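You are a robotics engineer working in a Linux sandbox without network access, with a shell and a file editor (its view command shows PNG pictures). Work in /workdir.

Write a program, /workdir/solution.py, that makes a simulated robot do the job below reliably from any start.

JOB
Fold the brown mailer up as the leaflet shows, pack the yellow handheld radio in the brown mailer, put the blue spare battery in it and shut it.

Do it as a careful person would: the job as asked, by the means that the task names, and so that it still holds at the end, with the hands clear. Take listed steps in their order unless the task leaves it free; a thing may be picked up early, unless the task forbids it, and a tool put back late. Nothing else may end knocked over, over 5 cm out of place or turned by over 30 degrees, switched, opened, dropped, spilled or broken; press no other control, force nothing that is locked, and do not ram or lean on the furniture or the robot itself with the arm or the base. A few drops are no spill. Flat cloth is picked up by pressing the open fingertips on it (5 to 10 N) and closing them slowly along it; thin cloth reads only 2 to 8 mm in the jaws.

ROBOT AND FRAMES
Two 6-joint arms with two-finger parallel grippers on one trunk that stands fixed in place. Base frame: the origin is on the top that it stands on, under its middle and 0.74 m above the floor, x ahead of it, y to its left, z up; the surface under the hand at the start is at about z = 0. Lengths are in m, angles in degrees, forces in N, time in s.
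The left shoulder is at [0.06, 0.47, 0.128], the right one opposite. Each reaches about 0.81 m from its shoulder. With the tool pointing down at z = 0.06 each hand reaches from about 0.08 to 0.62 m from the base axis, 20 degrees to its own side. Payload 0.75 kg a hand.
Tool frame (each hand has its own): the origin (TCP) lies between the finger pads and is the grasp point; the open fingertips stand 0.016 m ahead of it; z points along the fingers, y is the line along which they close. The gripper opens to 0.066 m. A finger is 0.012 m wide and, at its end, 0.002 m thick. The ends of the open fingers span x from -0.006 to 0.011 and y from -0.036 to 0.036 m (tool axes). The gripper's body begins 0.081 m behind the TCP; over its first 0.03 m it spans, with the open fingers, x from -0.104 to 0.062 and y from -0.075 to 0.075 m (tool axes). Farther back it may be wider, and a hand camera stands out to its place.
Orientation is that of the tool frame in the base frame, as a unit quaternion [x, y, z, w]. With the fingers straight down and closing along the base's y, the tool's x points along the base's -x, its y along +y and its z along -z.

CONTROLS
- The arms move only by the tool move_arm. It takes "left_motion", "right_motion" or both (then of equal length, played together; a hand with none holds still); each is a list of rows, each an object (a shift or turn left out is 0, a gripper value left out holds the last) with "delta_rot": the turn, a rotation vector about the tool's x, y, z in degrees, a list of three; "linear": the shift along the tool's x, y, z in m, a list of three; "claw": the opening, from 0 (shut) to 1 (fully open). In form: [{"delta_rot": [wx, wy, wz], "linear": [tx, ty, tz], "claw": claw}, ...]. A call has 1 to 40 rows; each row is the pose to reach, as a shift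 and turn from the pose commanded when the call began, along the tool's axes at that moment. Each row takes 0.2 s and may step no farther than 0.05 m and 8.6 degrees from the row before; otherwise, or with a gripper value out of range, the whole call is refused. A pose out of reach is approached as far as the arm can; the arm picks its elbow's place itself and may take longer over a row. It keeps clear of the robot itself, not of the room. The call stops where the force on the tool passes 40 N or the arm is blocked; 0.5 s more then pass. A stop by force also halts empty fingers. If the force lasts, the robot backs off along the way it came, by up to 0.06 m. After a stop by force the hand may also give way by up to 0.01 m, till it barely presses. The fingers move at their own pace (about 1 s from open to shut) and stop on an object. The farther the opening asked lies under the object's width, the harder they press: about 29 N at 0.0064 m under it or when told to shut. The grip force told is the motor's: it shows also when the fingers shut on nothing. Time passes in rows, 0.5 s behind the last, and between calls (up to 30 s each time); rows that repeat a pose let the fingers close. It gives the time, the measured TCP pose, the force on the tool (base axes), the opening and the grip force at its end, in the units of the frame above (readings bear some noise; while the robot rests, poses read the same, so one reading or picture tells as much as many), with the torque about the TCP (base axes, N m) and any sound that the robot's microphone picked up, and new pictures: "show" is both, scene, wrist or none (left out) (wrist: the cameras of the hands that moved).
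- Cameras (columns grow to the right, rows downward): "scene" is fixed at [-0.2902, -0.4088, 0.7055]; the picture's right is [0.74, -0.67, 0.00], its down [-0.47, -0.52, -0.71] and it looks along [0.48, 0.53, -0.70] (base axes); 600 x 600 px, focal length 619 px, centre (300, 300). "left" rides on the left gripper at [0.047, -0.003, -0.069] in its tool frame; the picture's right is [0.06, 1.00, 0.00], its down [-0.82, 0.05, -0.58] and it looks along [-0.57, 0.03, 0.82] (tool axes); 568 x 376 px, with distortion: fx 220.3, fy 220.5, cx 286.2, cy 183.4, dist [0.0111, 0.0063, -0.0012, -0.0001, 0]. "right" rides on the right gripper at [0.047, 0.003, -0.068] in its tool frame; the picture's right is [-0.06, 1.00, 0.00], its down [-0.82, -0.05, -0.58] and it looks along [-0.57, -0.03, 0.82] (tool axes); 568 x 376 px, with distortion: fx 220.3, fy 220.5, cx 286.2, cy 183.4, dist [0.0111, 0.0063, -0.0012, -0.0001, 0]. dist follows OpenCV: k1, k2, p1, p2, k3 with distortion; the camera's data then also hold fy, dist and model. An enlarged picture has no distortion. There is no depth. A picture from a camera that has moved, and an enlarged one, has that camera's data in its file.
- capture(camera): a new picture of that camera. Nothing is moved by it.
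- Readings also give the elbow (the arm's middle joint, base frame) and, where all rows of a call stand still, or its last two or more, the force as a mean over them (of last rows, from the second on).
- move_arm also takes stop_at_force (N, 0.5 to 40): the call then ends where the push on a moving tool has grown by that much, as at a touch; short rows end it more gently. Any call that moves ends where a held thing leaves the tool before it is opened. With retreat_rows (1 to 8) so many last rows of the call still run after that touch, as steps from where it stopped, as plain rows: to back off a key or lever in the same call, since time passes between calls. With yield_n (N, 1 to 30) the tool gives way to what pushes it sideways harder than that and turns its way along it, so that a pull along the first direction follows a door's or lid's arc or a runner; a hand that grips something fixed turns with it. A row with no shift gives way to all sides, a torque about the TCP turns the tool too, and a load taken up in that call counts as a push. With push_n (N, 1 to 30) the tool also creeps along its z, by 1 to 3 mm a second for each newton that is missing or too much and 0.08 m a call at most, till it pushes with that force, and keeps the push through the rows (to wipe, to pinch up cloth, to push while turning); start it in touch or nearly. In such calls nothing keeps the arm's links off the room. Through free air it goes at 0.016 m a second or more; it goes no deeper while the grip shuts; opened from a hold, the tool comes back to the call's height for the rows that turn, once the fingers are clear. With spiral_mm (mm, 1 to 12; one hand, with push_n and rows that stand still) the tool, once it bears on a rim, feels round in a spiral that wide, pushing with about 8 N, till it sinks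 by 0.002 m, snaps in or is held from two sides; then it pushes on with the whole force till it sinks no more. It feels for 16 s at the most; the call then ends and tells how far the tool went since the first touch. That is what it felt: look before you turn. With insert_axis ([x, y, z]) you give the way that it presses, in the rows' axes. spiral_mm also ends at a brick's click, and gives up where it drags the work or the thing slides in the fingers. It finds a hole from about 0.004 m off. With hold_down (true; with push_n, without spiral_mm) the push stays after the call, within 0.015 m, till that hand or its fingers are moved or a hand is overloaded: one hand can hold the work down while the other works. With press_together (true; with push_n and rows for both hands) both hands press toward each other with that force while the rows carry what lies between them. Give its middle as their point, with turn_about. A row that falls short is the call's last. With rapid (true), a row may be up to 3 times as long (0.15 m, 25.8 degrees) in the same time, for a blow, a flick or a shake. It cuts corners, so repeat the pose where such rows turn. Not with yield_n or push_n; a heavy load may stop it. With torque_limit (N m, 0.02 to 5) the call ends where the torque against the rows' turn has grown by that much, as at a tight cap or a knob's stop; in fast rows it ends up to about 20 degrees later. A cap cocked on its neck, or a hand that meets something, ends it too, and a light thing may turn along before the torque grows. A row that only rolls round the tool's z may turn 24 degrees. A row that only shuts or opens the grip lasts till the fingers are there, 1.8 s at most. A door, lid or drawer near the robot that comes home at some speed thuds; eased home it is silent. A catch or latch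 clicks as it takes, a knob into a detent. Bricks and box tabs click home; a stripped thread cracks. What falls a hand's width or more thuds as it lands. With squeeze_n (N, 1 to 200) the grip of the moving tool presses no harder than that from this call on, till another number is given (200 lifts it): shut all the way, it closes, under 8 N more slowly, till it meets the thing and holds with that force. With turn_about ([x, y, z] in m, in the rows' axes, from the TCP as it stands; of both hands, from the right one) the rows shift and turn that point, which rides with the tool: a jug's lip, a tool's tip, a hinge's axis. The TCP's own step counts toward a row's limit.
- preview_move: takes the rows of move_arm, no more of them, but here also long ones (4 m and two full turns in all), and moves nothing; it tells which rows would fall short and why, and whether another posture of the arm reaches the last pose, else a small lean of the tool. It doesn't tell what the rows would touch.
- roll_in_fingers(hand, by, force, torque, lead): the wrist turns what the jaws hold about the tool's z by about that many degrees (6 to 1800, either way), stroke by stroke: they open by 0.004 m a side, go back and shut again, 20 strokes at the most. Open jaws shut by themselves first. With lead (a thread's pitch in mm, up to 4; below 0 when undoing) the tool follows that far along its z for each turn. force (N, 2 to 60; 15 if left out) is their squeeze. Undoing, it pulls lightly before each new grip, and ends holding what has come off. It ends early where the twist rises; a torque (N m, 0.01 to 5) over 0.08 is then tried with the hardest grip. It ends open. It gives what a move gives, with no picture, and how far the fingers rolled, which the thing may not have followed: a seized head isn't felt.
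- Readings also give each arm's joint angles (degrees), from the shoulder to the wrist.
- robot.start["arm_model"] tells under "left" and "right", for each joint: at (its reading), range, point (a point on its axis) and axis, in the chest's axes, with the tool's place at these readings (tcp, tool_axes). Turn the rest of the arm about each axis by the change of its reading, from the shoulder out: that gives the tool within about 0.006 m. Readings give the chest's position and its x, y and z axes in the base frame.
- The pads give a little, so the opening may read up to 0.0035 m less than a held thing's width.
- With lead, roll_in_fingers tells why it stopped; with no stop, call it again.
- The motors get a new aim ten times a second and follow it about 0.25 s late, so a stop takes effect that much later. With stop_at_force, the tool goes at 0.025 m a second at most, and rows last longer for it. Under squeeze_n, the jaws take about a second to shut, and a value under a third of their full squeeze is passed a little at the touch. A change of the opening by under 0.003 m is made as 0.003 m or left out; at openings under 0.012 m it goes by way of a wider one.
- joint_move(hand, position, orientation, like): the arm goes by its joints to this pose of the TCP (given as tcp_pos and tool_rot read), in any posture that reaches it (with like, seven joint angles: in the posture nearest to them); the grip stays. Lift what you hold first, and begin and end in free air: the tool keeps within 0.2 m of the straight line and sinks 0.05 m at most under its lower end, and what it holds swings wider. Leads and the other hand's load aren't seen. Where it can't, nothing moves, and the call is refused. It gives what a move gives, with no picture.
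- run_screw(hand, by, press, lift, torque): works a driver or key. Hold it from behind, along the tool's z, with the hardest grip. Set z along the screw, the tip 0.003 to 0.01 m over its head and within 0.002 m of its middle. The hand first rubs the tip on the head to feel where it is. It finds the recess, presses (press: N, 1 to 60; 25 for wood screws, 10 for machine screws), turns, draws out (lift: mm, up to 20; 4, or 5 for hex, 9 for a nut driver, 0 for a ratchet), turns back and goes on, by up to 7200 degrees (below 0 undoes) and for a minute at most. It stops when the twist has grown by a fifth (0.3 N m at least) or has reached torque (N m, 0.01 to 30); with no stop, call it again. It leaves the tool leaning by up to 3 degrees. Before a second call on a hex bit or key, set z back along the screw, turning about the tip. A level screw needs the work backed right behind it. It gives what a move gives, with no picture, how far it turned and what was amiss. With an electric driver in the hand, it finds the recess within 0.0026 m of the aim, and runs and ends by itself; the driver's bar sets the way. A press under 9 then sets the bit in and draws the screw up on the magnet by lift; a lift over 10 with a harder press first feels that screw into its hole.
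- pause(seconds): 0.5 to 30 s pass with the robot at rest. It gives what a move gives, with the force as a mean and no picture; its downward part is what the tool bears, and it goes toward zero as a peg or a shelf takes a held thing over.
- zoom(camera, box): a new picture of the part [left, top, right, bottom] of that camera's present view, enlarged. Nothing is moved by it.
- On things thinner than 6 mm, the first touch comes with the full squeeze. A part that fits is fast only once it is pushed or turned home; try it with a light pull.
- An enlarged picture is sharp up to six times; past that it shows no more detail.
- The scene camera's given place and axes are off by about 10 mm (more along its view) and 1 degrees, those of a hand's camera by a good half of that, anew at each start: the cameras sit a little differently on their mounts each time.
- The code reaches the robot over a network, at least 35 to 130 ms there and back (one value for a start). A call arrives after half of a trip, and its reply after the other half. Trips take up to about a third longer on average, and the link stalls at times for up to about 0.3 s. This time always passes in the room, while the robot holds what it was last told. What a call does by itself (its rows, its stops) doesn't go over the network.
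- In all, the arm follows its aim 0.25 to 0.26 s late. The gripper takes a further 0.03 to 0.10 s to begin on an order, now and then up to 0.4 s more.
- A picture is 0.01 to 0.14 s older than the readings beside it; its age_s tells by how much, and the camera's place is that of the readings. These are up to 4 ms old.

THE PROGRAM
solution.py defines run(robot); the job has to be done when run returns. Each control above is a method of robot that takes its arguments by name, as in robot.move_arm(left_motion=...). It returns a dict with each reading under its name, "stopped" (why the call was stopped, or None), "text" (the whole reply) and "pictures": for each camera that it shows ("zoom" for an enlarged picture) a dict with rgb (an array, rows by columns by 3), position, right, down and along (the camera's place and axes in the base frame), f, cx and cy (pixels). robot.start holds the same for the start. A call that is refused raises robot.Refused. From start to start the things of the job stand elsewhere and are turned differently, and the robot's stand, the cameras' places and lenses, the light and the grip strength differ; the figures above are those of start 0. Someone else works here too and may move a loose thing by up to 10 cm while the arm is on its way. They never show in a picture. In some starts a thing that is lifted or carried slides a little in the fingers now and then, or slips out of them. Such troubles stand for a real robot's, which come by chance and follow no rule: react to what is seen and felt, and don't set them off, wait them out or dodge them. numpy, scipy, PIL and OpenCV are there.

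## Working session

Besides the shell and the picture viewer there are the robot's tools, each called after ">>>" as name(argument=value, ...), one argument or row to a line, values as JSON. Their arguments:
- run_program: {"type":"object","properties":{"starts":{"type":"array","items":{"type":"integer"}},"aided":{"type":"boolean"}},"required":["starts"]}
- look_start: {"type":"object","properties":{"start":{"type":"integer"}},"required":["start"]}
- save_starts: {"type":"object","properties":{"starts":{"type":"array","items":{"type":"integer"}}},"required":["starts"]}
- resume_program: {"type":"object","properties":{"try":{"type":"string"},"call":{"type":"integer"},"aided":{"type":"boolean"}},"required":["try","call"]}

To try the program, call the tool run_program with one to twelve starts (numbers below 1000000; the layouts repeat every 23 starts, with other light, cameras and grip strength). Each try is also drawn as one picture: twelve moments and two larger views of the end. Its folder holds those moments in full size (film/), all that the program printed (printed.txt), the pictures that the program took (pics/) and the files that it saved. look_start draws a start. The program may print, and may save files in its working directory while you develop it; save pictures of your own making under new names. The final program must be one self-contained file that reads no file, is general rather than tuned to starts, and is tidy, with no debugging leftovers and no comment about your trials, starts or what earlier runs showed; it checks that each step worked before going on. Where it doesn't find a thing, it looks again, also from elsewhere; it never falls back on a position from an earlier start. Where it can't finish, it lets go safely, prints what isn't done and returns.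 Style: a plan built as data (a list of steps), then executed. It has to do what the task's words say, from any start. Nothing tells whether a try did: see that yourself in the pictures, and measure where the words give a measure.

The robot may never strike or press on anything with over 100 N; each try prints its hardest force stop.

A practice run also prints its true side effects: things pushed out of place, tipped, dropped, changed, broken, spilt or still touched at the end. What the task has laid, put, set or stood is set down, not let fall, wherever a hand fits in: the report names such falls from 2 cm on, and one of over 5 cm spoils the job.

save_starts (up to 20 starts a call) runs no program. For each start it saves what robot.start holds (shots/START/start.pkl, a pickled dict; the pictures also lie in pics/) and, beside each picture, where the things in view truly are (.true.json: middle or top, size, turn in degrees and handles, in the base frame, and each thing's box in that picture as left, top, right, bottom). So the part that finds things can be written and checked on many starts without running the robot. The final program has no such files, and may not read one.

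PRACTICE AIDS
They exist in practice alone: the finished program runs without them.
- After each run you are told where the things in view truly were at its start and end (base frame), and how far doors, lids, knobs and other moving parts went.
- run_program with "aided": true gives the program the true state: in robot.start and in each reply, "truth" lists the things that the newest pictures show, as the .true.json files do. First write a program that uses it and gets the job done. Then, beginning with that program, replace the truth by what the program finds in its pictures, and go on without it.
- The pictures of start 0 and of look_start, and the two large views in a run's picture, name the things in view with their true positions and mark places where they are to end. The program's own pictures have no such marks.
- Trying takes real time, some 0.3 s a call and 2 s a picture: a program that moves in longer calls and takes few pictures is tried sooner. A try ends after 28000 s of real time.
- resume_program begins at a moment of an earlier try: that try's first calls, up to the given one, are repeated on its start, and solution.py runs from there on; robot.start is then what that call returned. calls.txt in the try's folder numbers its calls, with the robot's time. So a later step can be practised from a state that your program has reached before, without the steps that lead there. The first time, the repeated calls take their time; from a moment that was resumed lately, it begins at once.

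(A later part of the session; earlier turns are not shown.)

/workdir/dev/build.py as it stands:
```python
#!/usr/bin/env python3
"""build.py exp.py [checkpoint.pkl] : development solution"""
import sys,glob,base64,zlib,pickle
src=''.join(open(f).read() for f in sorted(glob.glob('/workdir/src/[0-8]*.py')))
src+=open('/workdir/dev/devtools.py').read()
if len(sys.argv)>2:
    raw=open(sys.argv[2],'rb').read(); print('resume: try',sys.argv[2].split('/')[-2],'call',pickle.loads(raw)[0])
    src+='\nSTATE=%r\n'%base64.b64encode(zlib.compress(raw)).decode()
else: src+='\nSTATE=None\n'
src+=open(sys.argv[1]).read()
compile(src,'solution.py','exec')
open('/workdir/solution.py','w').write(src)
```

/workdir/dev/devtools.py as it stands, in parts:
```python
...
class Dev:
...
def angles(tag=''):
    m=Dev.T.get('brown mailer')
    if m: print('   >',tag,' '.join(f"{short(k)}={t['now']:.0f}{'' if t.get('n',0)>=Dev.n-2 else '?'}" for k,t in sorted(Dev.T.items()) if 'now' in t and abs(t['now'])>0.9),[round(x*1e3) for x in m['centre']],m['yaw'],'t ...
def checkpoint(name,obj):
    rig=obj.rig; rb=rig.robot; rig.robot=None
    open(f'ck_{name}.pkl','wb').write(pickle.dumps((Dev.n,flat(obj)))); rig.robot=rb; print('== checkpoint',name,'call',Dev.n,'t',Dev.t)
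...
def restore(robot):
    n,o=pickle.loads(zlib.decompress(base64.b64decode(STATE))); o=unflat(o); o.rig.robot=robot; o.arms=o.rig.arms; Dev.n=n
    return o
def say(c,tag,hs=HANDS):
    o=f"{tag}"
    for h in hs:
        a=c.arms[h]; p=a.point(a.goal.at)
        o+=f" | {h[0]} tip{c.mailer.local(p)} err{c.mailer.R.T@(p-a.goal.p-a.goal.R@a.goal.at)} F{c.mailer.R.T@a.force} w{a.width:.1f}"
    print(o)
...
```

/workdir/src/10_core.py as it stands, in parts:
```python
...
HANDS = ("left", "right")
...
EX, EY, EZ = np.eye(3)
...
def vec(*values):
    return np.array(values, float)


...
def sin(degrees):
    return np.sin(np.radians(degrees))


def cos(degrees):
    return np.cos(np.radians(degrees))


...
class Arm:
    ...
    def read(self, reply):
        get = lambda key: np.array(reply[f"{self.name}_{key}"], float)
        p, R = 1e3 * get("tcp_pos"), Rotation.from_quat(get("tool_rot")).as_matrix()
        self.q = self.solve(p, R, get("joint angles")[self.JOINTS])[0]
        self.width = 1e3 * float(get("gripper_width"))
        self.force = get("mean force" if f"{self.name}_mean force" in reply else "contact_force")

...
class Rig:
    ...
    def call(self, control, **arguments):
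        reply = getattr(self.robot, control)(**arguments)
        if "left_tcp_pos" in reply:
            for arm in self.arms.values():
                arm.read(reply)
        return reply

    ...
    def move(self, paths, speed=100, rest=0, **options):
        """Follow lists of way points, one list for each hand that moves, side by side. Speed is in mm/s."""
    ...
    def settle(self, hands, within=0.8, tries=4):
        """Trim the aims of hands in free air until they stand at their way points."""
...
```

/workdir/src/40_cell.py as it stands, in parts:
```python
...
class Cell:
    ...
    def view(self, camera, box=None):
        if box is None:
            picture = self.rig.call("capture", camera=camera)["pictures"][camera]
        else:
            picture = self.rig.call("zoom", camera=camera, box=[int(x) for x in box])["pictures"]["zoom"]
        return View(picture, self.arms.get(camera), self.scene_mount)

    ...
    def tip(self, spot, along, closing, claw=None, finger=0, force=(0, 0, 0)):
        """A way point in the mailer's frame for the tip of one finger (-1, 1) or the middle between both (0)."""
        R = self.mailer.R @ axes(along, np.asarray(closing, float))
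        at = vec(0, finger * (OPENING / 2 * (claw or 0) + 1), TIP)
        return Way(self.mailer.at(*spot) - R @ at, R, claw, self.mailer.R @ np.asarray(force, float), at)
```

>>> resume_program(
  try="011_start14",
  call=29,
  aided=true,
)

```text
start 14: the program ran to its end; ended at 116 s after 34 calls; force stops 0; side effects: parcel is still touched; picture: runs/013_start14/film.png
truly, at the start (base frame, m): brown mailer middle [0.156, 0.147, 0.002], turned -92.0 degrees; yellow handheld radio middle [0.136, -0.223, 0.021], turned -86.0 degrees; brown mailer inside top [0.16, 0.147, 0.003], turned -92.0 degrees; blue spare battery middle [0.035, -0.221, 0.019], turned -93.0 degrees; brown mailer lid middle [0.327, 0.141, 0.002], turned to -0.0 degrees (shut 90.0, open 0.0); brown mailer back wall middle [0.242, 0.144, 0.002], turned to -0.0 degrees (shut 90.0, open 0.0); brown mailer left lid wing middle [0.331, 0.244, 0.002], turned to 0.0 degrees (shut 90.0, open 0.0); brown mailer left back ear middle [0.245, 0.255, 0.002], turned to 0.0 degrees (shut 90.0, open 0.0); brown mailer tuck flap middle [0.408, 0.138, 0.002], turned to -0.0 degrees (shut 90.0, open 0.0); brown mailer right lid wing middle [0.323, 0.037, 0.002], turned to 0.0 degrees (shut 90.0, open 0.0); brown mailer right back ear middle [0.237, 0.033, 0.002], turned to 0.0 degrees (shut 90.0, open 0.0); brown mailer left outer wall middle [0.161, 0.271, 0.002], turned to -0.0 degrees (shut 90.0, open 0.0); brown mailer left wall top middle [0.162, 0.307, 0.002], turned to 0.0 degrees (shut 90.0, open 0.0); brown mailer right inner wall middle [0.148, -0.047, 0.002], turned to 0.0 degrees (shut 90.0, open 0.0); mailer leaflet middle [0.565, -0.026, 0.133], turned -82.0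 degrees; brown mailer right outer wall middle [0.151, 0.024, 0.002], turned to -0.0 degrees (shut 90.0, open 0.0)
truly, at the end (base frame, m): brown mailer middle [0.158, 0.148, 0.002], turned -93.0 degrees; yellow handheld radio middle [0.136, -0.223, 0.021], turned -86.0 degrees; brown mailer inside top [0.162, 0.148, 0.003], turned -93.0 degrees; blue spare battery middle [0.035, -0.221, 0.019], turned -93.0 degrees; brown mailer right outer wall middle [0.151, 0.025, 0.002], turned to 0.0 degrees (shut 90.0, open 0.0); brown mailer front wall middle [0.072, 0.153, 0.002], turned to 0.3 degrees (shut 90.0, open 0.0); brown mailer right back ear middle [0.236, 0.033, 0.002], turned to 0.0 degrees (shut 90.0, open 0.0); brown mailer back wall middle [0.244, 0.144, 0.002], turned to 0.0 degrees (shut 90.0, open 0.0); brown mailer left front ear middle [0.079, 0.264, 0.002], turned to -0.0 degrees (shut 90.0, open 0.0); brown mailer right wall top middle [0.149, -0.011, 0.002], turned to -0.0 degrees (shut 90.0, open 0.0); brown mailer right front ear middle [0.066, 0.042, 0.002], turned to 0.0 degrees (shut 90.0, open 0.0); brown mailer left outer wall middle [0.165, 0.272, 0.002], turned to 0.4 degrees (shut 90.0, open 0.0); brown mailer right inner wall middle [0.147, -0.046, 0.002], turned to -0.0 degrees (shut 90.0, open 0.0); brown mailer right lid wing middle [0.323, 0.035, 0.002], turned to 0.0 degrees (shut 90.0, open 0.0); brown mailer left wall top middle [0.167, 0.308, 0.002], turned to -0.0 degrees (shut 90.0, open 0.0); brown mailer lid middle [0.329, 0.139, 0.002], turned to -0.0 degrees (shut 90.0, open 0.0)
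truly, parts that move: brown mailer lid turns from 90 (shut) to 0 (open) degrees: -0 at the start, -0 to -0 on the way, -0 at the end; brown mailer back wall turns from 90 (shut) to 0 (open) degrees: -0 at the start, -0 to 0.1 on the way, 0 at the end; brown mailer left lid wing turns from 90 (shut) to 0 (open) degrees: 0 at the start, 0 to 0 on the way, 0 at the end; brown mailer left back ear turns from 90 (shut) to 0 (open) degrees: 0 at the start, 0 to 0 on the way, 0 at the end; brown mailer tuck flap turns from 90 (shut) to 0 (open) degrees: -0 at the start, -0 to -0 on the way, -0 at the end; brown mailer right lid wing turns from 90 (shut) to 0 (open) degrees: 0 at the start, 0 to 0 on the way, 0 at the end; brown mailer right back ear turns from 90 (shut) to 0 (open) degrees: 0 at the start, 0 to 0 on the way, 0 at the end; brown mailer left outer wall turns from 90 (shut) to 0 (open) degrees: -0 at the start, -0 to 0.5 on the way, 0.4 at the end
near | l tip[-127.4   46.    11.2] err[-0.4  1.  -0.8] F[-1.6 -3.8 -1.2] w0.0 | r tip[ 20.8 -54.2  13.6] err[0.8 0.8 1.6] F[-0.9 -3.9 -0.2] w0.0
down | l tip[-125.3   44.6    1.3] err[ 0.7 -0.4  1.3] F[-1.2  2.5 13.8] w0.0 | r tip[ 19.9 -55.6   3.6] err[-0.1 -0.6  0.6] F[-1.  -5.5 22.7] w0.0
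edge | l tip[-120.8   44.8    1.3] err[ 0.2 -0.2  1.3] F[-9.3 -1.4  8.5] w0.0
a(4, 10) | l tip[-110.7   46.8   10. ] err[ 9.4  1.8 -1.3] F[-0.3 -0.7 -3.7] w0.0
   >   [158, 148, 2] -93.0 tilt 0
a(20, 30) | l tip[-104.3   46.1   30.8] err[ 8.   1.1 -1.7] F[-1.3  0.8 -2.3] w0.0
   >   [158, 148, 2] -93.0 tilt 0
a(40, 50) | l tip[-91.2  46.5  47.1] err[ 6.6  1.5 -2.7] F[-0.2  0.2 -4. ] w0.0
   >   [158, 148, 2] -93.0 tilt 0
   > free  [158, 148, 2] -93.0 tilt 0
== checkpoint front call 44 t 73.1
top70 | l tip[-73.9  44.8  47.7] err[ 0.7 -0.2 -0.2] F[ 0.1 -0.2 -2.7] w0.0
   > held  [158, 148, 2] -93.0 tilt 0
   > free  [158, 148, 2] -93.0 tilt 0
top90 | l tip[-56.3  43.2  51.6] err[ 1.2 -1.8  0.1] F[-1.  -3.4 -0.4] w0.0
   > held  [158, 148, 2] -93.0 tilt 0
   > free  [158, 148, 2] -93.0 tilt 0
top110 | l tip[-40.   46.1  47.6] err[ 0.3  1.1 -1.4] F[-2.4 -2.5 -0.5] w0.0
   > held  [158, 148, 2] -93.0 tilt 0
   > free  [158, 148, 2] -93.0 tilt 0
top130 | l tip[-25.2  45.6  40.4] err[-0.2  0.6 -0.4] F[ 0.2 -0.8  1.5] w0.0
   > held  [158, 148, 2] -93.0 tilt 0
   > free  [158, 148, 2] -93.0 tilt 0
   > later  [158, 148, 2] -93.0 tilt 0
```

```bash
cd /workdir && cat > dev/e6.py <<'E'
def run(robot):
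    c=restore(robot); rig=c.rig
    H=lambda z,f=0:c.tip((20,-60,z),(-.1,.4,-1),EY,0,force=(0,0,-f))
    def F(a,r,t=0,f=(0,0,0),dz=0,tilt=.2,claw=1): return c.tip((-54-r*cos(a)-t*sin(a)-1,45,r*sin(a)-t*cos(a)+dz),(tilt,0,-1),EX,claw,finger=-1,force=f)
    def look(tag): c.view('left'); angles(tag)
    rig.move({'right':[H(80),H(12)],'left':[F(0,71,dz=80),F(0,71,dz=12)]}); rig.settle(HANDS); say(c,'near')
    rig.move({'right':[H(3),H(3,16)],'left':[F(0,70,dz=1),F(0,70,dz=1,f=(0,0,-4))]},speed=25,rest=1); say(c,'down')
    rig.move({'left':[F(0,65,dz=1,f=(3,0,-4)),F(0,65,dz=1,f=(7,0,-4))]},speed=25,rest=1); say(c,'edge',['left'])
    for aa in ((4,10),(20,30),(40,50)):
        rig.move({'left':[F(a,65,f=(5*cos(a)+sin(a),0,-5*sin(a)+cos(a))) for a in aa]},speed=25,rest=1); say(c,f'a{aa}',['left']); look('')
    rig.move({'left':[F(50,85)]},speed=50,rest=1); look('free')
    if Dev.T.get('front wall',{'now':20})['now']<5: return
    checkpoint('front',c)
    rig.move({'left':[F(5,75,tilt=.6),F(5,60,tilt=.6)]},speed=50)
    for lo,top in((20,70),(50,90),(60,110),(70,130)):
        rig.move({'left':[F(a,50 if a>30 else 55,1.5,dz=1.5,tilt=.6,claw=.5) for a in range(lo,top+1,10)]},speed=50,rest=1); say(c,f'top{top}',['left']); look('held')
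        rig.move({'left':[F(a,50,1.5,dz=1.5,tilt=.6,claw=1) for a in range(top-10,top-61,-10)]},speed=50,rest=1); look('free')
    rig.call('pause',seconds=20); look('later')
E
python3 dev/build.py dev/e6.py runs/011_start14/ck_cal.pkl; python3 dev/dry.py
```

```text
resume: try 011_start14 call 29
near
down
edge
a(4, 10)
a(20, 30)
a(40, 50)
top70
top90
top110
top130
time 36.40000000000002
```

>>> resume_program(
  try="011_start14",
  call=29,
  aided=true,
)

```text
start 14: the program ran to its end; ended at 73 s after 15 calls; force stops 0; side effects: parcel is still touched; picture: runs/014_start14/film.png
truly, at the start (base frame, m): brown mailer middle [0.156, 0.147, 0.002], turned -92.0 degrees; yellow handheld radio middle [0.136, -0.223, 0.021], turned -86.0 degrees; brown mailer inside top [0.16, 0.147, 0.003], turned -92.0 degrees; blue spare battery middle [0.035, -0.221, 0.019], turned -93.0 degrees; brown mailer lid middle [0.327, 0.141, 0.002], turned to -0.0 degrees (shut 90.0, open 0.0); brown mailer back wall middle [0.242, 0.144, 0.002], turned to -0.0 degrees (shut 90.0, open 0.0); brown mailer left lid wing middle [0.331, 0.244, 0.002], turned to 0.0 degrees (shut 90.0, open 0.0); brown mailer left back ear middle [0.245, 0.255, 0.002], turned to 0.0 degrees (shut 90.0, open 0.0); brown mailer tuck flap middle [0.408, 0.138, 0.002], turned to -0.0 degrees (shut 90.0, open 0.0); brown mailer right lid wing middle [0.323, 0.037, 0.002], turned to 0.0 degrees (shut 90.0, open 0.0); brown mailer right back ear middle [0.237, 0.033, 0.002], turned to 0.0 degrees (shut 90.0, open 0.0); brown mailer left outer wall middle [0.161, 0.271, 0.002], turned to -0.0 degrees (shut 90.0, open 0.0); brown mailer left wall top middle [0.162, 0.307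, 0.002], turned to 0.0 degrees (shut 90.0, open 0.0); brown mailer right inner wall middle [0.148, -0.047, 0.002], turned to 0.0 degrees (shut 90.0, open 0.0); mailer leaflet middle [0.565, -0.026, 0.133], turned -82.0 degrees; brown mailer right outer wall middle [0.151, 0.024, 0.002], turned to -0.0 degrees (shut 90.0, open 0.0)
truly, at the end (base frame, m): brown mailer middle [0.157, 0.148, 0.002], turned -93.0 degrees; yellow handheld radio middle [0.136, -0.223, 0.021], turned -86.0 degrees; brown mailer inside top [0.161, 0.148, 0.003], turned -93.0 degrees; blue spare battery middle [0.035, -0.221, 0.019], turned -93.0 degrees; brown mailer right outer wall middle [0.151, 0.025, 0.002], turned to 0.0 degrees (shut 90.0, open 0.0); brown mailer right back ear middle [0.236, 0.033, 0.002], turned to 0.0 degrees (shut 90.0, open 0.0); brown mailer back wall middle [0.244, 0.144, 0.002], turned to 0.0 degrees (shut 90.0, open 0.0); brown mailer front wall middle [0.071, 0.153, 0.002], turned to 0.3 degrees (shut 90.0, open 0.0); brown mailer right wall top middle [0.149, -0.011, 0.002], turned to -0.0 degrees (shut 90.0, open 0.0); brown mailer left front ear middle [0.078, 0.264, 0.002], turned to 0.0 degrees (shut 90.0, open 0.0); brown mailer right front ear middle [0.066, 0.041, 0.002], turned to 0.0 degrees (shut 90.0, open 0.0); brown mailer right inner wall middle [0.147, -0.046, 0.002], turned to -0.0 degrees (shut 90.0, open 0.0); brown mailer left outer wall middle [0.164, 0.271, 0.002], turned to 0.1 degrees (shut 90.0, open 0.0); brown mailer right lid wing middle [0.323, 0.036, 0.002], turned to 0.0 degrees (shut 90.0, open 0.0); brown mailer lid middle [0.329, 0.139, 0.002], turned to -0.0 degrees (shut 90.0, open 0.0); brown mailer left wall top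 middle [0.166, 0.307, 0.002], turned to -0.0 degrees (shut 90.0, open 0.0)
truly, parts that move: brown mailer lid turns from 90 (shut) to 0 (open) degrees: -0 at the start, -0 to -0 on the way, -0 at the end; brown mailer back wall turns from 90 (shut) to 0 (open) degrees: -0 at the start, -0 to -0 on the way, 0 at the end; brown mailer left lid wing turns from 90 (shut) to 0 (open) degrees: 0 at the start, 0 to 0 on the way, 0 at the end; brown mailer left back ear turns from 90 (shut) to 0 (open) degrees: 0 at the start, 0 to 0 on the way, 0 at the end; brown mailer tuck flap turns from 90 (shut) to 0 (open) degrees: -0 at the start, -0 to -0 on the way, -0 at the end; brown mailer right lid wing turns from 90 (shut) to 0 (open) degrees: 0 at the start, 0 to 0 on the way, 0 at the end; brown mailer right back ear turns from 90 (shut) to 0 (open) degrees: 0 at the start, 0 to 0 on the way, 0 at the end; brown mailer left outer wall turns from 90 (shut) to 0 (open) degrees: -0 at the start, -0 to 0.1 on the way, 0.1 at the end
near | l tip[-125.7   45.2   12.5] err[0.3 0.2 0.5] F[-0.6  1.7 -0.8] w65.9 | r tip[ 20.3 -60.6  11.2] err[ 0.3 -0.6 -0.8] F[ 0.7 -1.7  1.3] w0.0
down | l tip[-125.2   44.1    1.3] err[-0.2 -0.9  0.3] F[ 0.2 -0.1  8.9] w65.9 | r tip[ 20.5 -59.9   3.4] err[0.5 0.1 0.4] F[ 0.2 -0.2 23. ] w0.0
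edge | l tip[-121.5   43.9    1.4] err[-1.5 -1.1  0.4] F[-10.6   0.9  10.8] w65.9
a(4, 10) | l tip[-117.7   45.2    9. ] err[ 1.3  0.2 -2.2] F[-5.9  1.  -4.3] w65.9
   >  front=6 [157, 148, 2] -93.0 tilt 0
a(20, 30) | l tip[-103.4   45.1   30.9] err[ 7.9  0.1 -1.6] F[-0.2  1.5 -3.2] w65.9
   >   [157, 148, 2] -93.0 tilt 0
a(40, 50) | l tip[-90.6  46.   47.3] err[ 6.2  1.  -2.4] F[-1.1  1.  -2.7] w65.9
   >   [157, 148, 2] -93.0 tilt 0
   > free  [157, 148, 2] -93.0 tilt 0
```

```bash
cd /workdir && python3 - <<'E'
s=open('dev/e6.py').read()
s=s.replace("H=lambda z,f=0:c.tip((20,-60,z),(-.1,.4,-1),EY,0,force=(0,0,-f))","H=lambda z,f=0,p=0:c.tip((20,25,z),(-.5,.5,-1),vec(-.5,1,0),0,force=(-p,0,-f))")
s=s.replace("-1,45,r","-1,25,r").replace("H(3,16)","H(3,20)")
a=s.index("    rig.move({'left':[F(0,65"); b=s.index("    rig.move({'left':[F(50,85)]")
s=s[:a]+"""    P=13
    rig.move({'left':[F(0,65,dz=1,f=(3,0,-3)),F(0,65,dz=1,f=(P,0,-3))],'right':[H(3,20),H(3,20,P-6)]},speed=25,rest=1); say(c,'edge'); checkpoint('edge',c)
    rig.move({'left':[F(a,65,f=(P*cos(a)+2*sin(a),0,-P*sin(a)+2*cos(a))) for a in (8,16,24)]},speed=60); say(c,'a24'); look('')
    rig.move({'left':[F(a,65,f=(P*cos(a)+2*sin(a),0,-P*sin(a)+2*cos(a))) for a,P in ((32,11),(40,9),(50,7))],'right':[H(3,20)]},speed=60); say(c,'a50'); look('')
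"""+s[b:]
s=s.replace("    checkpoint('front',c)\n","    checkpoint('front',c); rig.move({'right':[H(3),H(15),c.tip((20,-70,15),(-.1,.4,-1),EY),c.tip((20,-70,3),(-.1,.4,-1),EY,force=(0,0,-15))]})\n")
open('dev/e6.py','w').write(s)
E
python3 dev/build.py dev/e6.py runs/011_start14/ck_cal.pkl; python3 dev/dry.py -v | head -12
```

```text
resume: try 011_start14 call 29
   dry 33 {'hands': 36, 'post': 40, 'table': 29} r[69. 58. 41. 38. 67. 45.] step12 l[ 99.   2. 129. -18.  50.  13.] step3
near
   dry 8 {'hands': 38, 'post': 42, 'table': 27} r[69. 59. 41. 38. 66. 44.] step1 l[ 99.   4. 130. -19.  48.  14.] step1
down
   dry 4 {'hands': 33, 'post': 43, 'table': 27} l[ 98.   4. 130. -19.  48.  13.] step2 r[69. 59. 41. 38. 66. 44.] step2
edge
   dry 3 {'hands': 30, 'post': 44, 'table': 27} l[ 97.  -0. 128. -18.  53.  10.] step2
a24
   dry 3 {'hands': 26, 'post': 49, 'table': 27} l[ 93.  -3. 126. -17.  57.   5.] step2 r[69. 59. 41. 38. 66. 44.] step4
a50
   dry 4 {'hands': 28, 'post': 44, 'table': 27} l[ 96.  -4. 125. -17.  60.   7.] step2
   dry 8 {'hands': 55, 'post': 45, 'table': 38} r[73. 33. 84. 19. 42. 74.] step15
```

>>> resume_program(
  try="011_start14",
  call=29,
  aided=true,
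)

```text
start 14: the program crashed; ended at 70 s after 10 calls; force stops 1, the hardest at 40 N; side effects: parcel is still touched; picture: runs/015_start14/film.png
truly, at the start (base frame, m): brown mailer middle [0.156, 0.147, 0.002], turned -92.0 degrees; yellow handheld radio middle [0.136, -0.223, 0.021], turned -86.0 degrees; brown mailer inside top [0.16, 0.147, 0.003], turned -92.0 degrees; blue spare battery middle [0.035, -0.221, 0.019], turned -93.0 degrees; brown mailer lid middle [0.327, 0.141, 0.002], turned to -0.0 degrees (shut 90.0, open 0.0); brown mailer back wall middle [0.242, 0.144, 0.002], turned to -0.0 degrees (shut 90.0, open 0.0); brown mailer left lid wing middle [0.331, 0.244, 0.002], turned to 0.0 degrees (shut 90.0, open 0.0); brown mailer left back ear middle [0.245, 0.255, 0.002], turned to 0.0 degrees (shut 90.0, open 0.0); brown mailer tuck flap middle [0.408, 0.138, 0.002], turned to -0.0 degrees (shut 90.0, open 0.0); brown mailer right lid wing middle [0.323, 0.037, 0.002], turned to 0.0 degrees (shut 90.0, open 0.0); brown mailer right back ear middle [0.237, 0.033, 0.002], turned to 0.0 degrees (shut 90.0, open 0.0); brown mailer left outer wall middle [0.161, 0.271, 0.002], turned to -0.0 degrees (shut 90.0, open 0.0); brown mailer left wall top middle [0.162, 0.307, 0.002], turned to 0.0 degrees (shut 90.0, open 0.0); brown mailer right inner wall middle [0.148, -0.047, 0.002], turned to 0.0 degrees (shut 90.0, open 0.0); mailer leaflet middle [0.565, -0.026, 0.133], turned -82.0 degrees; brown mailer right outer wall middle [0.151, 0.024, 0.002], turned to -0.0 degrees (shut 90.0, open 0.0)
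truly, at the end (base frame, m): brown mailer middle [0.158, 0.147, 0.002], turned -92.0 degrees; yellow handheld radio middle [0.136, -0.223, 0.021], turned -86.0 degrees; brown mailer inside top [0.162, 0.147, 0.003], turned -92.0 degrees; blue spare battery middle [0.035, -0.221, 0.019], turned -93.0 degrees; brown mailer front wall middle [0.072, 0.151, 0.005], turned to 5.8 degrees (shut 90.0, open 0.0); brown mailer back wall middle [0.244, 0.143, 0.002], turned to -0.0 degrees (shut 90.0, open 0.0); brown mailer left front ear middle [0.077, 0.262, 0.005], turned to 0.1 degrees (shut 90.0, open 0.0); brown mailer left outer wall middle [0.163, 0.27, 0.002], turned to 0.3 degrees (shut 90.0, open 0.0); brown mailer left back ear middle [0.247, 0.255, 0.002], turned to 0.2 degrees (shut 90.0, open 0.0); brown mailer right back ear middle [0.238, 0.032, 0.002], turned to 0.1 degrees (shut 90.0, open 0.0); brown mailer left wall top middle [0.164, 0.306, 0.002], turned to -0.0 degrees (shut 90.0, open 0.0); brown mailer right front ear middle [0.068, 0.04, 0.005], turned to -0.0 degrees (shut 90.0, open 0.0); brown mailer lid middle [0.329, 0.14, 0.002], turned to 0.0 degrees (shut 90.0, open 0.0); brown mailer right outer wall middle [0.152, 0.024, 0.002], turned to 0.3 degrees (shut 90.0, open 0.0); brown mailer left lid wing middle [0.333, 0.243, 0.002], turned to 0.1 degrees (shut 90.0, open 0.0); brown mailer left inner wall middle [0.166, 0.341, 0.002], turned to -0.0 degrees (shut 90.0, open 0.0)
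truly, parts that move: brown mailer lid turns from 90 (shut) to 0 (open) degrees: -0 at the start, -0 to 0.1 on the way, 0 at the end; brown mailer back wall turns from 90 (shut) to 0 (open) degrees: -0 at the start, -0 to -0 on the way, -0 at the end; brown mailer left lid wing turns from 90 (shut) to 0 (open) degrees: 0 at the start, 0 to 0.1 on the way, 0.1 at the end; brown mailer left back ear turns from 90 (shut) to 0 (open) degrees: 0 at the start, 0 to 0.2 on the way, 0.2 at the end; brown mailer tuck flap turns from 90 (shut) to 0 (open) degrees: -0 at the start, -0 to -0 on the way, -0 at the end; brown mailer right lid wing turns from 90 (shut) to 0 (open) degrees: 0 at the start, 0 to 0 on the way, 0 at the end; brown mailer right back ear turns from 90 (shut) to 0 (open) degrees: 0 at the start, 0 to 0.1 on the way, 0.1 at the end; brown mailer left outer wall turns from 90 (shut) to 0 (open) degrees: -0 at the start, -0 to 0.3 on the way, 0.3 at the end
near | l tip[-126.    24.3   13.1] err[ 0.  -0.7  1.1] F[ 1.8  2.7 -1.5] w65.9 | r tip[20.2 23.9 11.1] err[ 0.2 -1.1 -0.9] F[-0.9 -2.4 -1.5] w0.0
down | l tip[-125.6   24.2    1.3] err[-0.6 -0.8  0.3] F[-0.7 -0.4 10.1] w65.9 | r tip[20.5 24.1  4.1] err[ 0.5 -0.9  1.1] F[-1.7 -1.8 24.1] w0.0
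edge | l tip[-120.4   24.5    1.3] err[-0.4 -0.5  0.3] F[-16.   -0.6   8.1] w65.9 | r tip[20.2 24.3  4.3] err[ 0.2 -0.7  1.3] F[ 9.6  2.9 27.2] w0.0
== checkpoint edge call 36 t 67.0
a24 | l tip[-115.8   25.6   24. ] err[-1.4  0.6 -2.4] F[-14.7   1.5  -2.3] w65.9 | r tip[20.7 24.6  4.2] err[ 0.7 -0.4  1.2] F[ 9.5  3.7 27.2] w0.0
   >  front=21 [156, 148, 2] -92.0 tilt 0
   !! 39 ['stopped in row 3 (right hand): the force on the tool passed its limit at 40 N (the readings are from after the stop); the commanded pose is now the measured one']
Traceback (most recent call last):
  File "solution.py", line 657, in run
    rig.move({'left':[F(a,65,f=(P*cos(a)+2*sin(a),0,-P*sin(a)+2*cos(a))) for a,P in ((32,11),(40,9),(50,7))],'right':[H(3,20)]},speed=60); say(c,'a50'); look('')
    ~~~~~~~~^^^^^^^^^^^^^^^^^^^^^^^^^^^^^^^^^^^^^^^^^^^^^^^^^^^^^^^^^^^^^^^^^^^^^^^^^^^^^^^^^^^^^^^^^^^^^^^^^^^^^^^^^^^^^^^^^^^^^^^^^^^^^
  File "solution.py", line 213, in move
    self.play({hand: rows + rows[-1:] * rest for hand, rows in aims.items()}, **options)
    ~~~~~~~~~^^^^^^^^^^^^^^^^^^^^^^^^^^^^^^^^^^^^^^^^^^^^^^^^^^^^^^^^^^^^^^^^^^^^^^^^^^^
  File "solution.py", line 232, in play
    raise Failed(f"a move was stopped: {reply['stopped']}")
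<run_path>.Failed: a move was stopped: stopped in row 3 (right hand): the force on the tool passed its limit at 40 N (the readings are from after the stop); the commanded pose is now the measured one
```

```bash
cd /workdir && cat runs/015_start14/calls.txt | tail -5 | cut -c1-300; python3 - <<'E'
from PIL import Image
import glob
f=sorted(glob.glob('/workdir/runs/015_start14/film/*.png')); print(f[-3:])
a=Image.open(f[-1]).convert('RGB'); print(a.size); a=a.crop((60,60,360,360)).resize((600,600),Image.LANCZOS)
b=Image.open(sorted(glob.glob('/workdir/runs/015_start14/pics/*left.png'))[-1]).convert('RGB')
W=Image.new('RGB',(1168,600)); W.paste(a,(0,0)); W.paste(b,(600,0)); W.save('/workdir/tmp/a.png')
E
```

```text
35 65.5 s move_arm
36 67.0 s move_arm
37 68.2 s move_arm
38 68.3 s capture
39 69.5 s move_arm
['/workdir/runs/015_start14/film/09_66s.png', '/workdir/runs/015_start14/film/10_70s.png', '/workdir/runs/015_start14/film/11_70s.png']
(640, 400)
```

View /workdir/tmp/a.png

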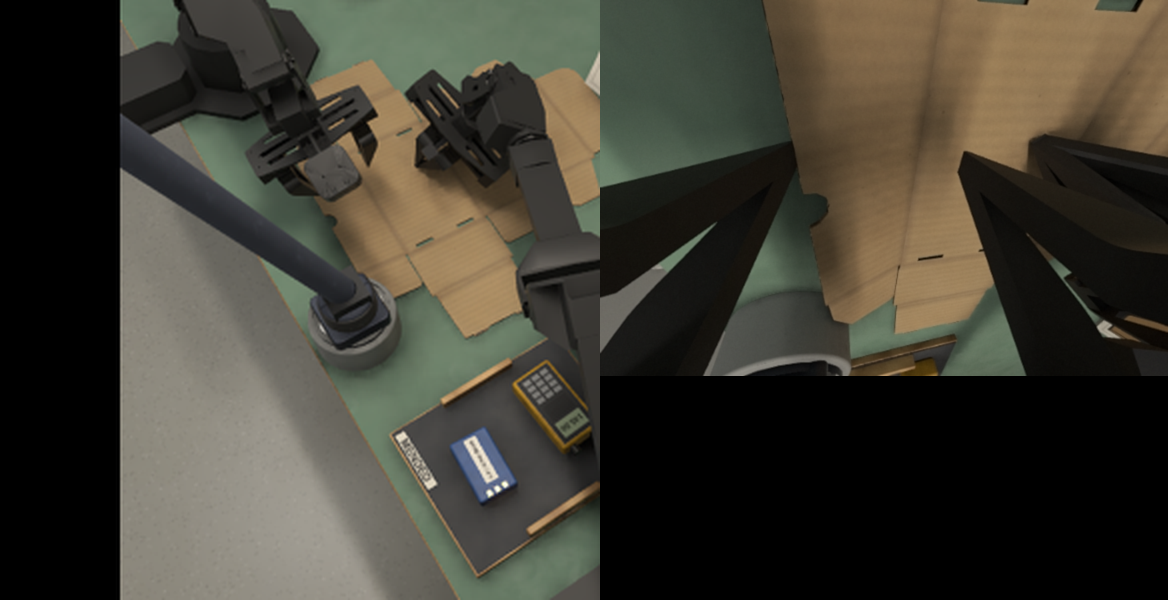

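```bash
cd /workdir && cat > dev/e6.py <<'E'
def run(robot):
    c=restore(robot); rig=c.rig
    H=lambda z,f=0,p=0:c.tip((15,-35,z),(-.2,.5,-1),EY,0,force=(-p,0,-f))
    def F(a,r,t=0,f=(0,0,0),dz=0,tilt=.2,claw=1): return c.tip((-54-r*cos(a)-t*sin(a)-1,28,r*sin(a)-t*cos(a)+dz),(tilt,0,-1),EX,claw,finger=-1,force=f)
    def look(tag): c.view('left'); angles(tag)
    rig.move({'right':[H(80),H(12)],'left':[F(0,71,dz=80),F(0,71,dz=12)]}); rig.settle(HANDS)
    rig.move({'right':[H(4),H(4,18)],'left':[F(0,70,dz=1),F(0,70,dz=1,f=(0,0,-3))]},speed=25,rest=1); say(c,'down')
    P=12
    rig.move({'left':[F(0,65,dz=1,f=(3,0,-3)),F(0,65,dz=1,f=(P,0,-3))],'right':[H(4,18),H(4,18,3)]},speed=25); say(c,'edge')
    rig.move({'left':[F(a,65,f=(P*cos(a)+2*sin(a),0,-P*sin(a)+2*cos(a))) for a,P in ((8,12),(16,12),(24,11),(32,9),(40,7))]},speed=60); say(c,'a40'); look('')
    rig.move({'left':[F(40,65),F(30,80)],'right':[H(4,12)]},speed=50,rest=1); look('free')
    if Dev.T.get('front wall',{'now':20})['now']<5: return
    checkpoint('front',c)
    rig.move({'left':[F(3,75,tilt=.6),F(3,62,tilt=.6)]},speed=50)
    for lo,top in((20,70),(50,90),(60,110),(70,130)):
        rig.move({'left':[F(a,50 if a>30 else 55,1.5,dz=1.5,tilt=.6) for a in range(lo,top+1,10)]},speed=50,rest=1); say(c,f'top{top}',['left']); look('held')
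        rig.move({'left':[F(a,50,1.5,dz=1.5,tilt=.6) for a in range(top-10,top-61,-10)]},speed=50,rest=1); look('free')
    rig.call('pause',seconds=20); look('later')
E
python3 dev/build.py dev/e6.py runs/011_start14/ck_cal.pkl; python3 dev/dry.py -v | cut -c1-70
```

```text
resume: try 011_start14 call 29
   dry 30 {'hands': 44, 'post': 43, 'table': 35} r[72. 38. 77. 27. 44.
   dry 7 {'hands': 49, 'post': 45, 'table': 34} r[72. 38. 77. 28. 43. 
down
   dry 3 {'hands': 48, 'post': 46, 'table': 34} l[ 98.   3. 131. -19. 
edge
   dry 5 {'hands': 43, 'post': 49, 'table': 34} l[ 95.  -2. 128. -17. 
a40
   dry 4 {'hands': 43, 'post': 43, 'table': 34} l[ 99.  -2. 128. -17. 
   dry 6 {'hands': 58, 'post': 44, 'table': 34} l[111.   7. 129. -38. 
   dry 9 {'hands': 42, 'post': 43, 'table': 34} l[103.  -1. 128. -38. 
top70
   dry 7 {'hands': 52, 'post': 44, 'table': 34} l[109.   6. 129. -39. 
   dry 9 {'hands': 29, 'post': 44, 'table': 34} l[100.  -1. 128. -39. 
top90
   dry 7 {'hands': 37, 'post': 44, 'table': 34} l[108.   3. 128. -38. 
   dry 9 {'hands': 20, 'post': 44, 'table': 34} l[ 96.  -1. 128. -40. 
top110
   dry 7 {'hands': 23, 'post': 44, 'table': 34} l[106.   1. 128. -38. 
   dry 9 {'hands': 8, 'post': 45, 'table': 34} l[ 93.  -0. 129. -41.  
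top130
   dry 7 {'hands': 16, 'post': 44, 'table': 34} l[103.  -1. 128. -38. 
time 32.2
```

>>> resume_program(
  try="011_start14",
  call=29,
  aided=true,
)

```text
start 14: the program ran to its end; ended at 111 s after 30 calls; force stops 0; side effects: parcel is still touched; parcel front is still touched; picture: runs/016_start14/film.png
truly, at the start (base frame, m): brown mailer middle [0.156, 0.147, 0.002], turned -92.0 degrees; yellow handheld radio middle [0.136, -0.223, 0.021], turned -86.0 degrees; brown mailer inside top [0.16, 0.147, 0.003], turned -92.0 degrees; blue spare battery middle [0.035, -0.221, 0.019], turned -93.0 degrees; brown mailer lid middle [0.327, 0.141, 0.002], turned to -0.0 degrees (shut 90.0, open 0.0); brown mailer back wall middle [0.242, 0.144, 0.002], turned to -0.0 degrees (shut 90.0, open 0.0); brown mailer left lid wing middle [0.331, 0.244, 0.002], turned to 0.0 degrees (shut 90.0, open 0.0); brown mailer left back ear middle [0.245, 0.255, 0.002], turned to 0.0 degrees (shut 90.0, open 0.0); brown mailer tuck flap middle [0.408, 0.138, 0.002], turned to -0.0 degrees (shut 90.0, open 0.0); brown mailer right lid wing middle [0.323, 0.037, 0.002], turned to 0.0 degrees (shut 90.0, open 0.0); brown mailer right back ear middle [0.237, 0.033, 0.002], turned to 0.0 degrees (shut 90.0, open 0.0); brown mailer left outer wall middle [0.161, 0.271, 0.002], turned to -0.0 degrees (shut 90.0, open 0.0); brown mailer left wall top middle [0.162, 0.307, 0.002], turned to 0.0 degrees (shut 90.0, open 0.0); brown mailer right inner wall middle [0.148, -0.047, 0.002], turned to 0.0 degrees (shut 90.0, open 0.0); mailer leaflet middle [0.565, -0.026, 0.133], turned -82.0 degrees; brown mailer right outer wall middle [0.151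, 0.024, 0.002], turned to -0.0 degrees (shut 90.0, open 0.0)
truly, at the end (base frame, m): brown mailer middle [0.159, 0.149, 0.002], turned -94.0 degrees; yellow handheld radio middle [0.136, -0.223, 0.021], turned -86.0 degrees; brown mailer inside top [0.163, 0.148, 0.003], turned -94.0 degrees; blue spare battery middle [0.035, -0.221, 0.019], turned -93.0 degrees; brown mailer front wall middle [0.092, 0.153, 0.031], turned to 64.7 degrees (shut 90.0, open 0.0); brown mailer back wall middle [0.246, 0.142, 0.002], turned to 0.0 degrees (shut 90.0, open 0.0); brown mailer right outer wall middle [0.151, 0.025, 0.002], turned to 0.0 degrees (shut 90.0, open 0.0); brown mailer right back ear middle [0.236, 0.032, 0.002], turned to 0.0 degrees (shut 90.0, open 0.0); brown mailer left front ear middle [0.1, 0.264, 0.03], turned to 0.0 degrees (shut 90.0, open 0.0); brown mailer right front ear middle [0.084, 0.042, 0.03], turned to 0.0 degrees (shut 90.0, open 0.0); brown mailer right wall top middle [0.148, -0.01, 0.002], turned to -0.0 degrees (shut 90.0, open 0.0); brown mailer left outer wall middle [0.168, 0.272, 0.002], turned to 0.6 degrees (shut 90.0, open 0.0); brown mailer right inner wall middle [0.146, -0.046, 0.002], turned to -0.0 degrees (shut 90.0, open 0.0); brown mailer lid middle [0.33, 0.137, 0.002], turned to 0.1 degrees (shut 90.0, open 0.0); brown mailer right lid wing middle [0.323, 0.033, 0.002], turned to -0.0 degrees (shut 90.0, open 0.0); brown mailer left wall top middle [0.17, 0.307, 0.002], turned to -0.1 degrees (shut 90.0, open 0.0)
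truly, parts that move: brown mailer lid turns from 90 (shut) to 0 (open) degrees: -0 at the start, -0 to 0.1 on the way, 0.1 at the end; brown mailer back wall turns from 90 (shut) to 0 (open) degrees: -0 at the start, -0 to -0 on the way, 0 at the end; brown mailer left lid wing turns from 90 (shut) to 0 (open) degrees: 0 at the start, 0 to 0 on the way, 0 at the end; brown mailer left back ear turns from 90 (shut) to 0 (open) degrees: 0 at the start, 0 to 0 on the way, 0 at the end; brown mailer tuck flap turns from 90 (shut) to 0 (open) degrees: -0 at the start, -0 to -0 on the way, -0 at the end; brown mailer right lid wing turns from 90 (shut) to 0 (open) degrees: 0 at the start, 0 to 0 on the way, -0 at the end; brown mailer right back ear turns from 90 (shut) to 0 (open) degrees: 0 at the start, 0 to 0 on the way, 0 at the end; brown mailer left outer wall turns from 90 (shut) to 0 (open) degrees: -0 at the start, -0 to 0.7 on the way, 0.6 at the end
down | l tip[-126.3   27.6    1.2] err[-1.3 -0.4  0.2] F[-0.2 -1.  10.5] w65.9 | r tip[ 14.9 -34.9   3.8] err[-0.1  0.1 -0.2] F[-1.8 -7.4 26.4] w0.0
edge | l tip[-120.2   27.5    1.4] err[-0.2 -0.5  0.4] F[-14.5   0.6   6.9] w65.9 | r tip[ 15.  -34.9   3.9] err[-0.   0.1 -0.1] F[ 2.2 -5.7 27.7] w0.0
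a40 | l tip[-92.9  28.9  40.3] err[11.9  0.9 -1.5] F[ 0.  -0.2 -1.9] w65.9 | r tip[ 16.9 -34.5   3.8] err[ 1.9  0.5 -0.2] F[ 4.  -3.3 27. ] w0.0
   >  front=7 [159, 148, 2] -94.0 tilt 0
   > free front=7 [159, 148, 2] -94.0 tilt 0
== checkpoint front call 40 t 69.1
top70 | l tip[-81.8  26.5  48.1] err[-8.3 -1.5  0.1] F[-3.9 -0.7 -2.9] w65.9
   > held front=58 [159, 148, 2] -94.0 tilt 0
   > free front=27 [159, 148, 2] -94.0 tilt 0
top90 | l tip[-63.3  26.2  51.3] err[-6.8 -1.8 -0.2] F[-5.4 -0.2 -0.2] w65.9
   > held front=78 [159, 148, 2] -94.0 tilt 0
   > free front=38 [159, 148, 2] -94.0 tilt 0
top110 | l tip[-45.   25.6  50.4] err[-5.6 -2.4  1.4] F[-4.3 -1.4  2.2] w65.9
   > held front=99 [159, 148, 2] -94.0 tilt 0
   > free front=50 [159, 148, 2] -94.0 tilt 0
top130 | l tip[-29.6  26.   41.9] err[-5.5 -2.   1.1] F[-4.3  0.4  2.8] w65.9
   > held front=120 [159, 148, 2] -94.0 tilt 0
   > free front=65 [159, 149, 2] -94.0 tilt 0
   > later front=65 [159, 149, 2] -94.0 tilt 0
```

```bash
cd /workdir && cat > dev/e7.py <<'E'
def run(robot):
    c=restore(robot); rig=c.rig; c.mailer.place+=(3,1,-2)
    H=lambda z,f=0,u=15,v=-35:c.tip((u,v,z),(-.2,.5,-1),EY,0,force=(0,0,-f))
    def F(a,r,t=0,f=0,dz=0,tilt=.6,claw=1): return c.tip((-54-r*cos(a)-t*sin(a)-1,10,r*sin(a)-t*cos(a)+dz),(tilt,0,-1),EX,claw,finger=-1,force=(f*sin(a),0,f*cos(a)))
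    def look(tag): c.view('left'); angles(tag)
    rig.move({'right':[H(4),H(20),H(20,0,0,-125),H(4,0,0,-125),H(4,14,0,-125)]},speed=60)
    rig.move({'left':[F(3,75),F(3,62)]},speed=50)
    for lo,top,wait in((20,120,0),(60,120,0),(60,120,25),(60,150,0),(70,165,0),(70,176,0)):
        rig.move({'left':[F(a,50 if a>30 else 55,1.5,2.5,dz=1.5) for a in [*range(lo,top,10),top]]},speed=70,rest=1); say(c,f'top{top}',['left'])
        if wait: rig.call('pause',seconds=wait)
        look('held')
        rig.move({'left':[F(a,50,1.5,dz=1.5) for a in range(top-10,44,-10)]},speed=70,rest=1); look('free')
    rig.call('pause',seconds=25); look('later')
E
python3 dev/build.py dev/e7.py runs/016_start14/ck_front.pkl; python3 dev/dry.py | cut -c1-70
```

```text
resume: try 016_start14 call 40
top120
top120
top120
top150
   dry 13 {'hands': 11, 'post': 65, 'table': 34} l[ 90.   5. 128. -45.
top165
   dry 14 {'hands': 11, 'post': 65, 'table': 34} l[ 89.   7. 128. -46.
top176
time 38.400000000000006
```

>>> resume_program(
  try="016_start14",
  call=40,
  aided=true,
)

```text
start 14: the program crashed; ended at 133 s after 24 calls; force stops 1, the hardest at 45 N; side effects: parcel front is still touched; parcel right side is still touched; picture: runs/017_start14/film.png
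truly, at the start (base frame, m): brown mailer middle [0.156, 0.147, 0.002], turned -92.0 degrees; yellow handheld radio middle [0.136, -0.223, 0.021], turned -86.0 degrees; brown mailer inside top [0.16, 0.147, 0.003], turned -92.0 degrees; blue spare battery middle [0.035, -0.221, 0.019], turned -93.0 degrees; brown mailer lid middle [0.327, 0.141, 0.002], turned to -0.0 degrees (shut 90.0, open 0.0); brown mailer back wall middle [0.242, 0.144, 0.002], turned to -0.0 degrees (shut 90.0, open 0.0); brown mailer left lid wing middle [0.331, 0.244, 0.002], turned to 0.0 degrees (shut 90.0, open 0.0); brown mailer left back ear middle [0.245, 0.255, 0.002], turned to 0.0 degrees (shut 90.0, open 0.0); brown mailer tuck flap middle [0.408, 0.138, 0.002], turned to -0.0 degrees (shut 90.0, open 0.0); brown mailer right lid wing middle [0.323, 0.037, 0.002], turned to 0.0 degrees (shut 90.0, open 0.0); brown mailer right back ear middle [0.237, 0.033, 0.002], turned to 0.0 degrees (shut 90.0, open 0.0); brown mailer left outer wall middle [0.161, 0.271, 0.002], turned to -0.0 degrees (shut 90.0, open 0.0); brown mailer left wall top middle [0.162, 0.307, 0.002], turned to 0.0 degrees (shut 90.0, open 0.0); brown mailer right inner wall middle [0.148, -0.047, 0.002], turned to 0.0 degrees (shut 90.0, open 0.0); mailer leaflet middle [0.565, -0.026, 0.133], turned -82.0 degrees; brown mailer right outer wall middle [0.151, 0.024, 0.002], turned to -0.0 degrees (shut 90.0, open 0.0)
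truly, at the end (base frame, m): brown mailer middle [0.178, 0.148, 0.002], turned -100.0 degrees; yellow handheld radio middle [0.136, -0.223, 0.021], turned -86.0 degrees; brown mailer inside top [0.182, 0.147, 0.003], turned -100.0 degrees; blue spare battery middle [0.035, -0.221, 0.019], turned -93.0 degrees; brown mailer right outer wall middle [0.156, 0.027, 0.002], turned to -0.0 degrees (shut 90.0, open 0.0); brown mailer right wall top middle [0.149, -0.009, 0.002], turned to 0.7 degrees (shut 90.0, open 0.0); brown mailer front wall middle [0.149, 0.153, 0.022], turned to 139.9 degrees (shut 90.0, open 0.0); brown mailer right front ear middle [0.126, 0.045, 0.024], turned to -8.2 degrees (shut 90.0, open 0.0); brown mailer right inner wall middle [0.143, -0.043, 0.002], turned to -0.0 degrees (shut 90.0, open 0.0); brown mailer right back ear middle [0.242, 0.024, 0.004], turned to 1.4 degrees (shut 90.0, open 0.0); brown mailer back wall middle [0.263, 0.133, 0.003], turned to 3.2 degrees (shut 90.0, open 0.0); brown mailer left outer wall middle [0.2, 0.27, 0.002], turned to 0.0 degrees (shut 90.0, open 0.0); brown mailer left back ear middle [0.281, 0.243, 0.003], turned to 0.0 degrees (shut 90.0, open 0.0); brown mailer left wall top middle [0.206, 0.305, 0.002], turned to 0.0 degrees (shut 90.0, open 0.0); brown mailer right lid wing middle [0.328, 0.016, 0.011], turned to 1.3 degrees (shut 90.0, open 0.0); brown mailer lid middle [0.346, 0.118, 0.011], turned to 2.7 degrees (shut 90.0, open 0.0)
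truly, parts that move: brown mailer lid turns from 90 (shut) to 0 (open) degrees: -0 at the start, -0 to 2.7 on the way, 2.7 at the end; brown mailer back wall turns from 90 (shut) to 0 (open) degrees: -0 at the start, -0 to 3.2 on the way, 3.2 at the end; brown mailer left lid wing turns from 90 (shut) to 0 (open) degrees: 0 at the start, 0 to 0 on the way, 0 at the end; brown mailer left back ear turns from 90 (shut) to 0 (open) degrees: 0 at the start, 0 to 0 on the way, 0 at the end; brown mailer tuck flap turns from 90 (shut) to 0 (open) degrees: -0 at the start, -0 to -0 on the way, -0 at the end; brown mailer right lid wing turns from 90 (shut) to 0 (open) degrees: 0 at the start, 0 to 1.4 on the way, 1.3 at the end; brown mailer right back ear turns from 90 (shut) to 0 (open) degrees: 0 at the start, 0 to 1.6 on the way, 1.4 at the end; brown mailer left outer wall turns from 90 (shut) to 0 (open) degrees: -0 at the start, -0 to 0.7 on the way, 0 at the end
top120 | l tip[-33.4   9.2  46.9] err[-2.1 -0.8  1.4] F[-4.5  0.1  3.3] w65.9
   > held back=3 front=96 Rbe=1 Rfe=-1 Rwing=1 [177, 148, 2] -100.0 tilt 0
   > free back=2 front=48 Rbe=2 Rwing=1 Router=2 [177, 148, 4] -100.0 tilt 2
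top120 | l tip[-34.    9.   46.4] err[-2.7 -1.   0.8] F[-4.2 -0.5  3.8] w65.9
   > held back=3 front=96 Rbe=1 Rwing=1 [177, 148, 2] -100.0 tilt 0
   > free back=2 front=50 Rbe=2 Rwing=1 Router=2 [177, 148, 4] -100.0 tilt 2
top120 | l tip[-32.5   9.   45.3] err[-1.2 -1.  -0.3] F[-4.1  0.2  3.6] w65.9
   > held back=3 front=98 Rbe=1 Rwing=1 [178, 148, 2] -100.0 tilt 0
   > free back=2 front=57 Rbe=2 Rfe=1 Rwing=1 Router=2 [178, 148, 4] -100.0 tilt 2
top150 | l tip[-15.    7.9  29.4] err[-2.6 -2.1  1.6] F[-3.7 -2.3  5.7] w65.9
   > held back=3 front=130 Rbe=1 Rwing=1 [178, 148, 2] -100.0 tilt 0
   > free back=2 front=66 Rbe=1 Rwing=1 Router=2 [178, 148, 4] -100.0 tilt 2
top165 | l tip[-9.8  6.9 24.8] err[-2.7 -3.1  8.9] F[-7.1  8.1 24.5] w64.7
   > held back=3 front=142 Lfe=-7 Rbe=1 Rfe=-8 Rwing=1 [178, 148, 2] -100.0 tilt 0
   > free back=3 front=74 lid=3 Rbe=1 Rwing=1 [178, 148, 2] -100.0 tilt 1
   !! 64 ['stopped in row 14 (left hand): the force on the tool passed its limit at 45 N (the readings are from after the stop); the commanded pose is now the measured one']
Traceback (most recent call last):
  File "solution.py", line 655, in run
    rig.move({'left':[F(a,50 if a>30 else 55,1.5,2.5,dz=1.5) for a in [*range(lo,top,10),top]]},speed=70,rest=1); say(c,f'top{top}',['left'])
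    ~~~~~~~~^^^^^^^^^^^^^^^^^^^^^^^^^^^^^^^^^^^^^^^^^^^^^^^^^^^^^^^^^^^^^^^^^^^^^^^^^^^^^^^^^^^^^^^^^^^^^^^^^^^^
  File "solution.py", line 213, in move
    self.play({hand: rows + rows[-1:] * rest for hand, rows in aims.items()}, **options)
    ~~~~~~~~~^^^^^^^^^^^^^^^^^^^^^^^^^^^^^^^^^^^^^^^^^^^^^^^^^^^^^^^^^^^^^^^^^^^^^^^^^^^
  File "solution.py", line 232, in play
    raise Failed(f"a move was stopped: {reply['stopped']}")
<run_path>.Failed: a move was stopped: stopped in row 14 (left hand): the force on the tool passed its limit at 45 N (the readings are from after the stop); the commanded pose is now the measured one
```

```bash
cd /workdir && cat > dev/e7.py <<'E'
def run(robot):
    c=restore(robot); rig=c.rig; c.mailer.place+=(3,1,-2)
    def F(a,r,t=0,f=0,dz=0,tilt=.6,claw=1,v=28): return c.tip((-54-r*cos(a)-t*sin(a)-1,v,r*sin(a)-t*cos(a)+dz),(tilt,0,-1),EX,claw,finger=-1 if claw else 0,force=(f*sin(a),0,f*cos(a)))
    def look(tag): c.view('left'); angles(tag)
    rig.move({'left':[F(3,75),F(3,62)]+[F(a,55,1.5,2,dz=1.5) for a in range(20,81,10)]+[F(20,80),F(20,80,claw=0),F(10,55,claw=0)]},speed=70)
    top=130
    for wait in (0,5,10,15,30,60,60):
        rig.move({'left':[F(a,50,2.5,2.5,dz=1.5,claw=0) for a in [*range(40 if wait==0 else 60,top,10),top]]},speed=90,rest=1)
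        for k in range(0,wait,30): rig.call('pause',seconds=min(30,wait))
        look(f'held {wait}')
        rig.move({'left':[F(a,50,2.5,dz=1.5,claw=0) for a in range(top-10,44,-10)]},speed=90,rest=1); look('free')
    for k in range(2): rig.call('pause',seconds=30); look('later')
    checkpoint('set',c)
E
python3 dev/build.py dev/e7.py runs/016_start14/ck_front.pkl; python3 dev/dry.py | cut -c1-70
```

```text
resume: try 016_start14 call 40
time 39.40000000000001
```

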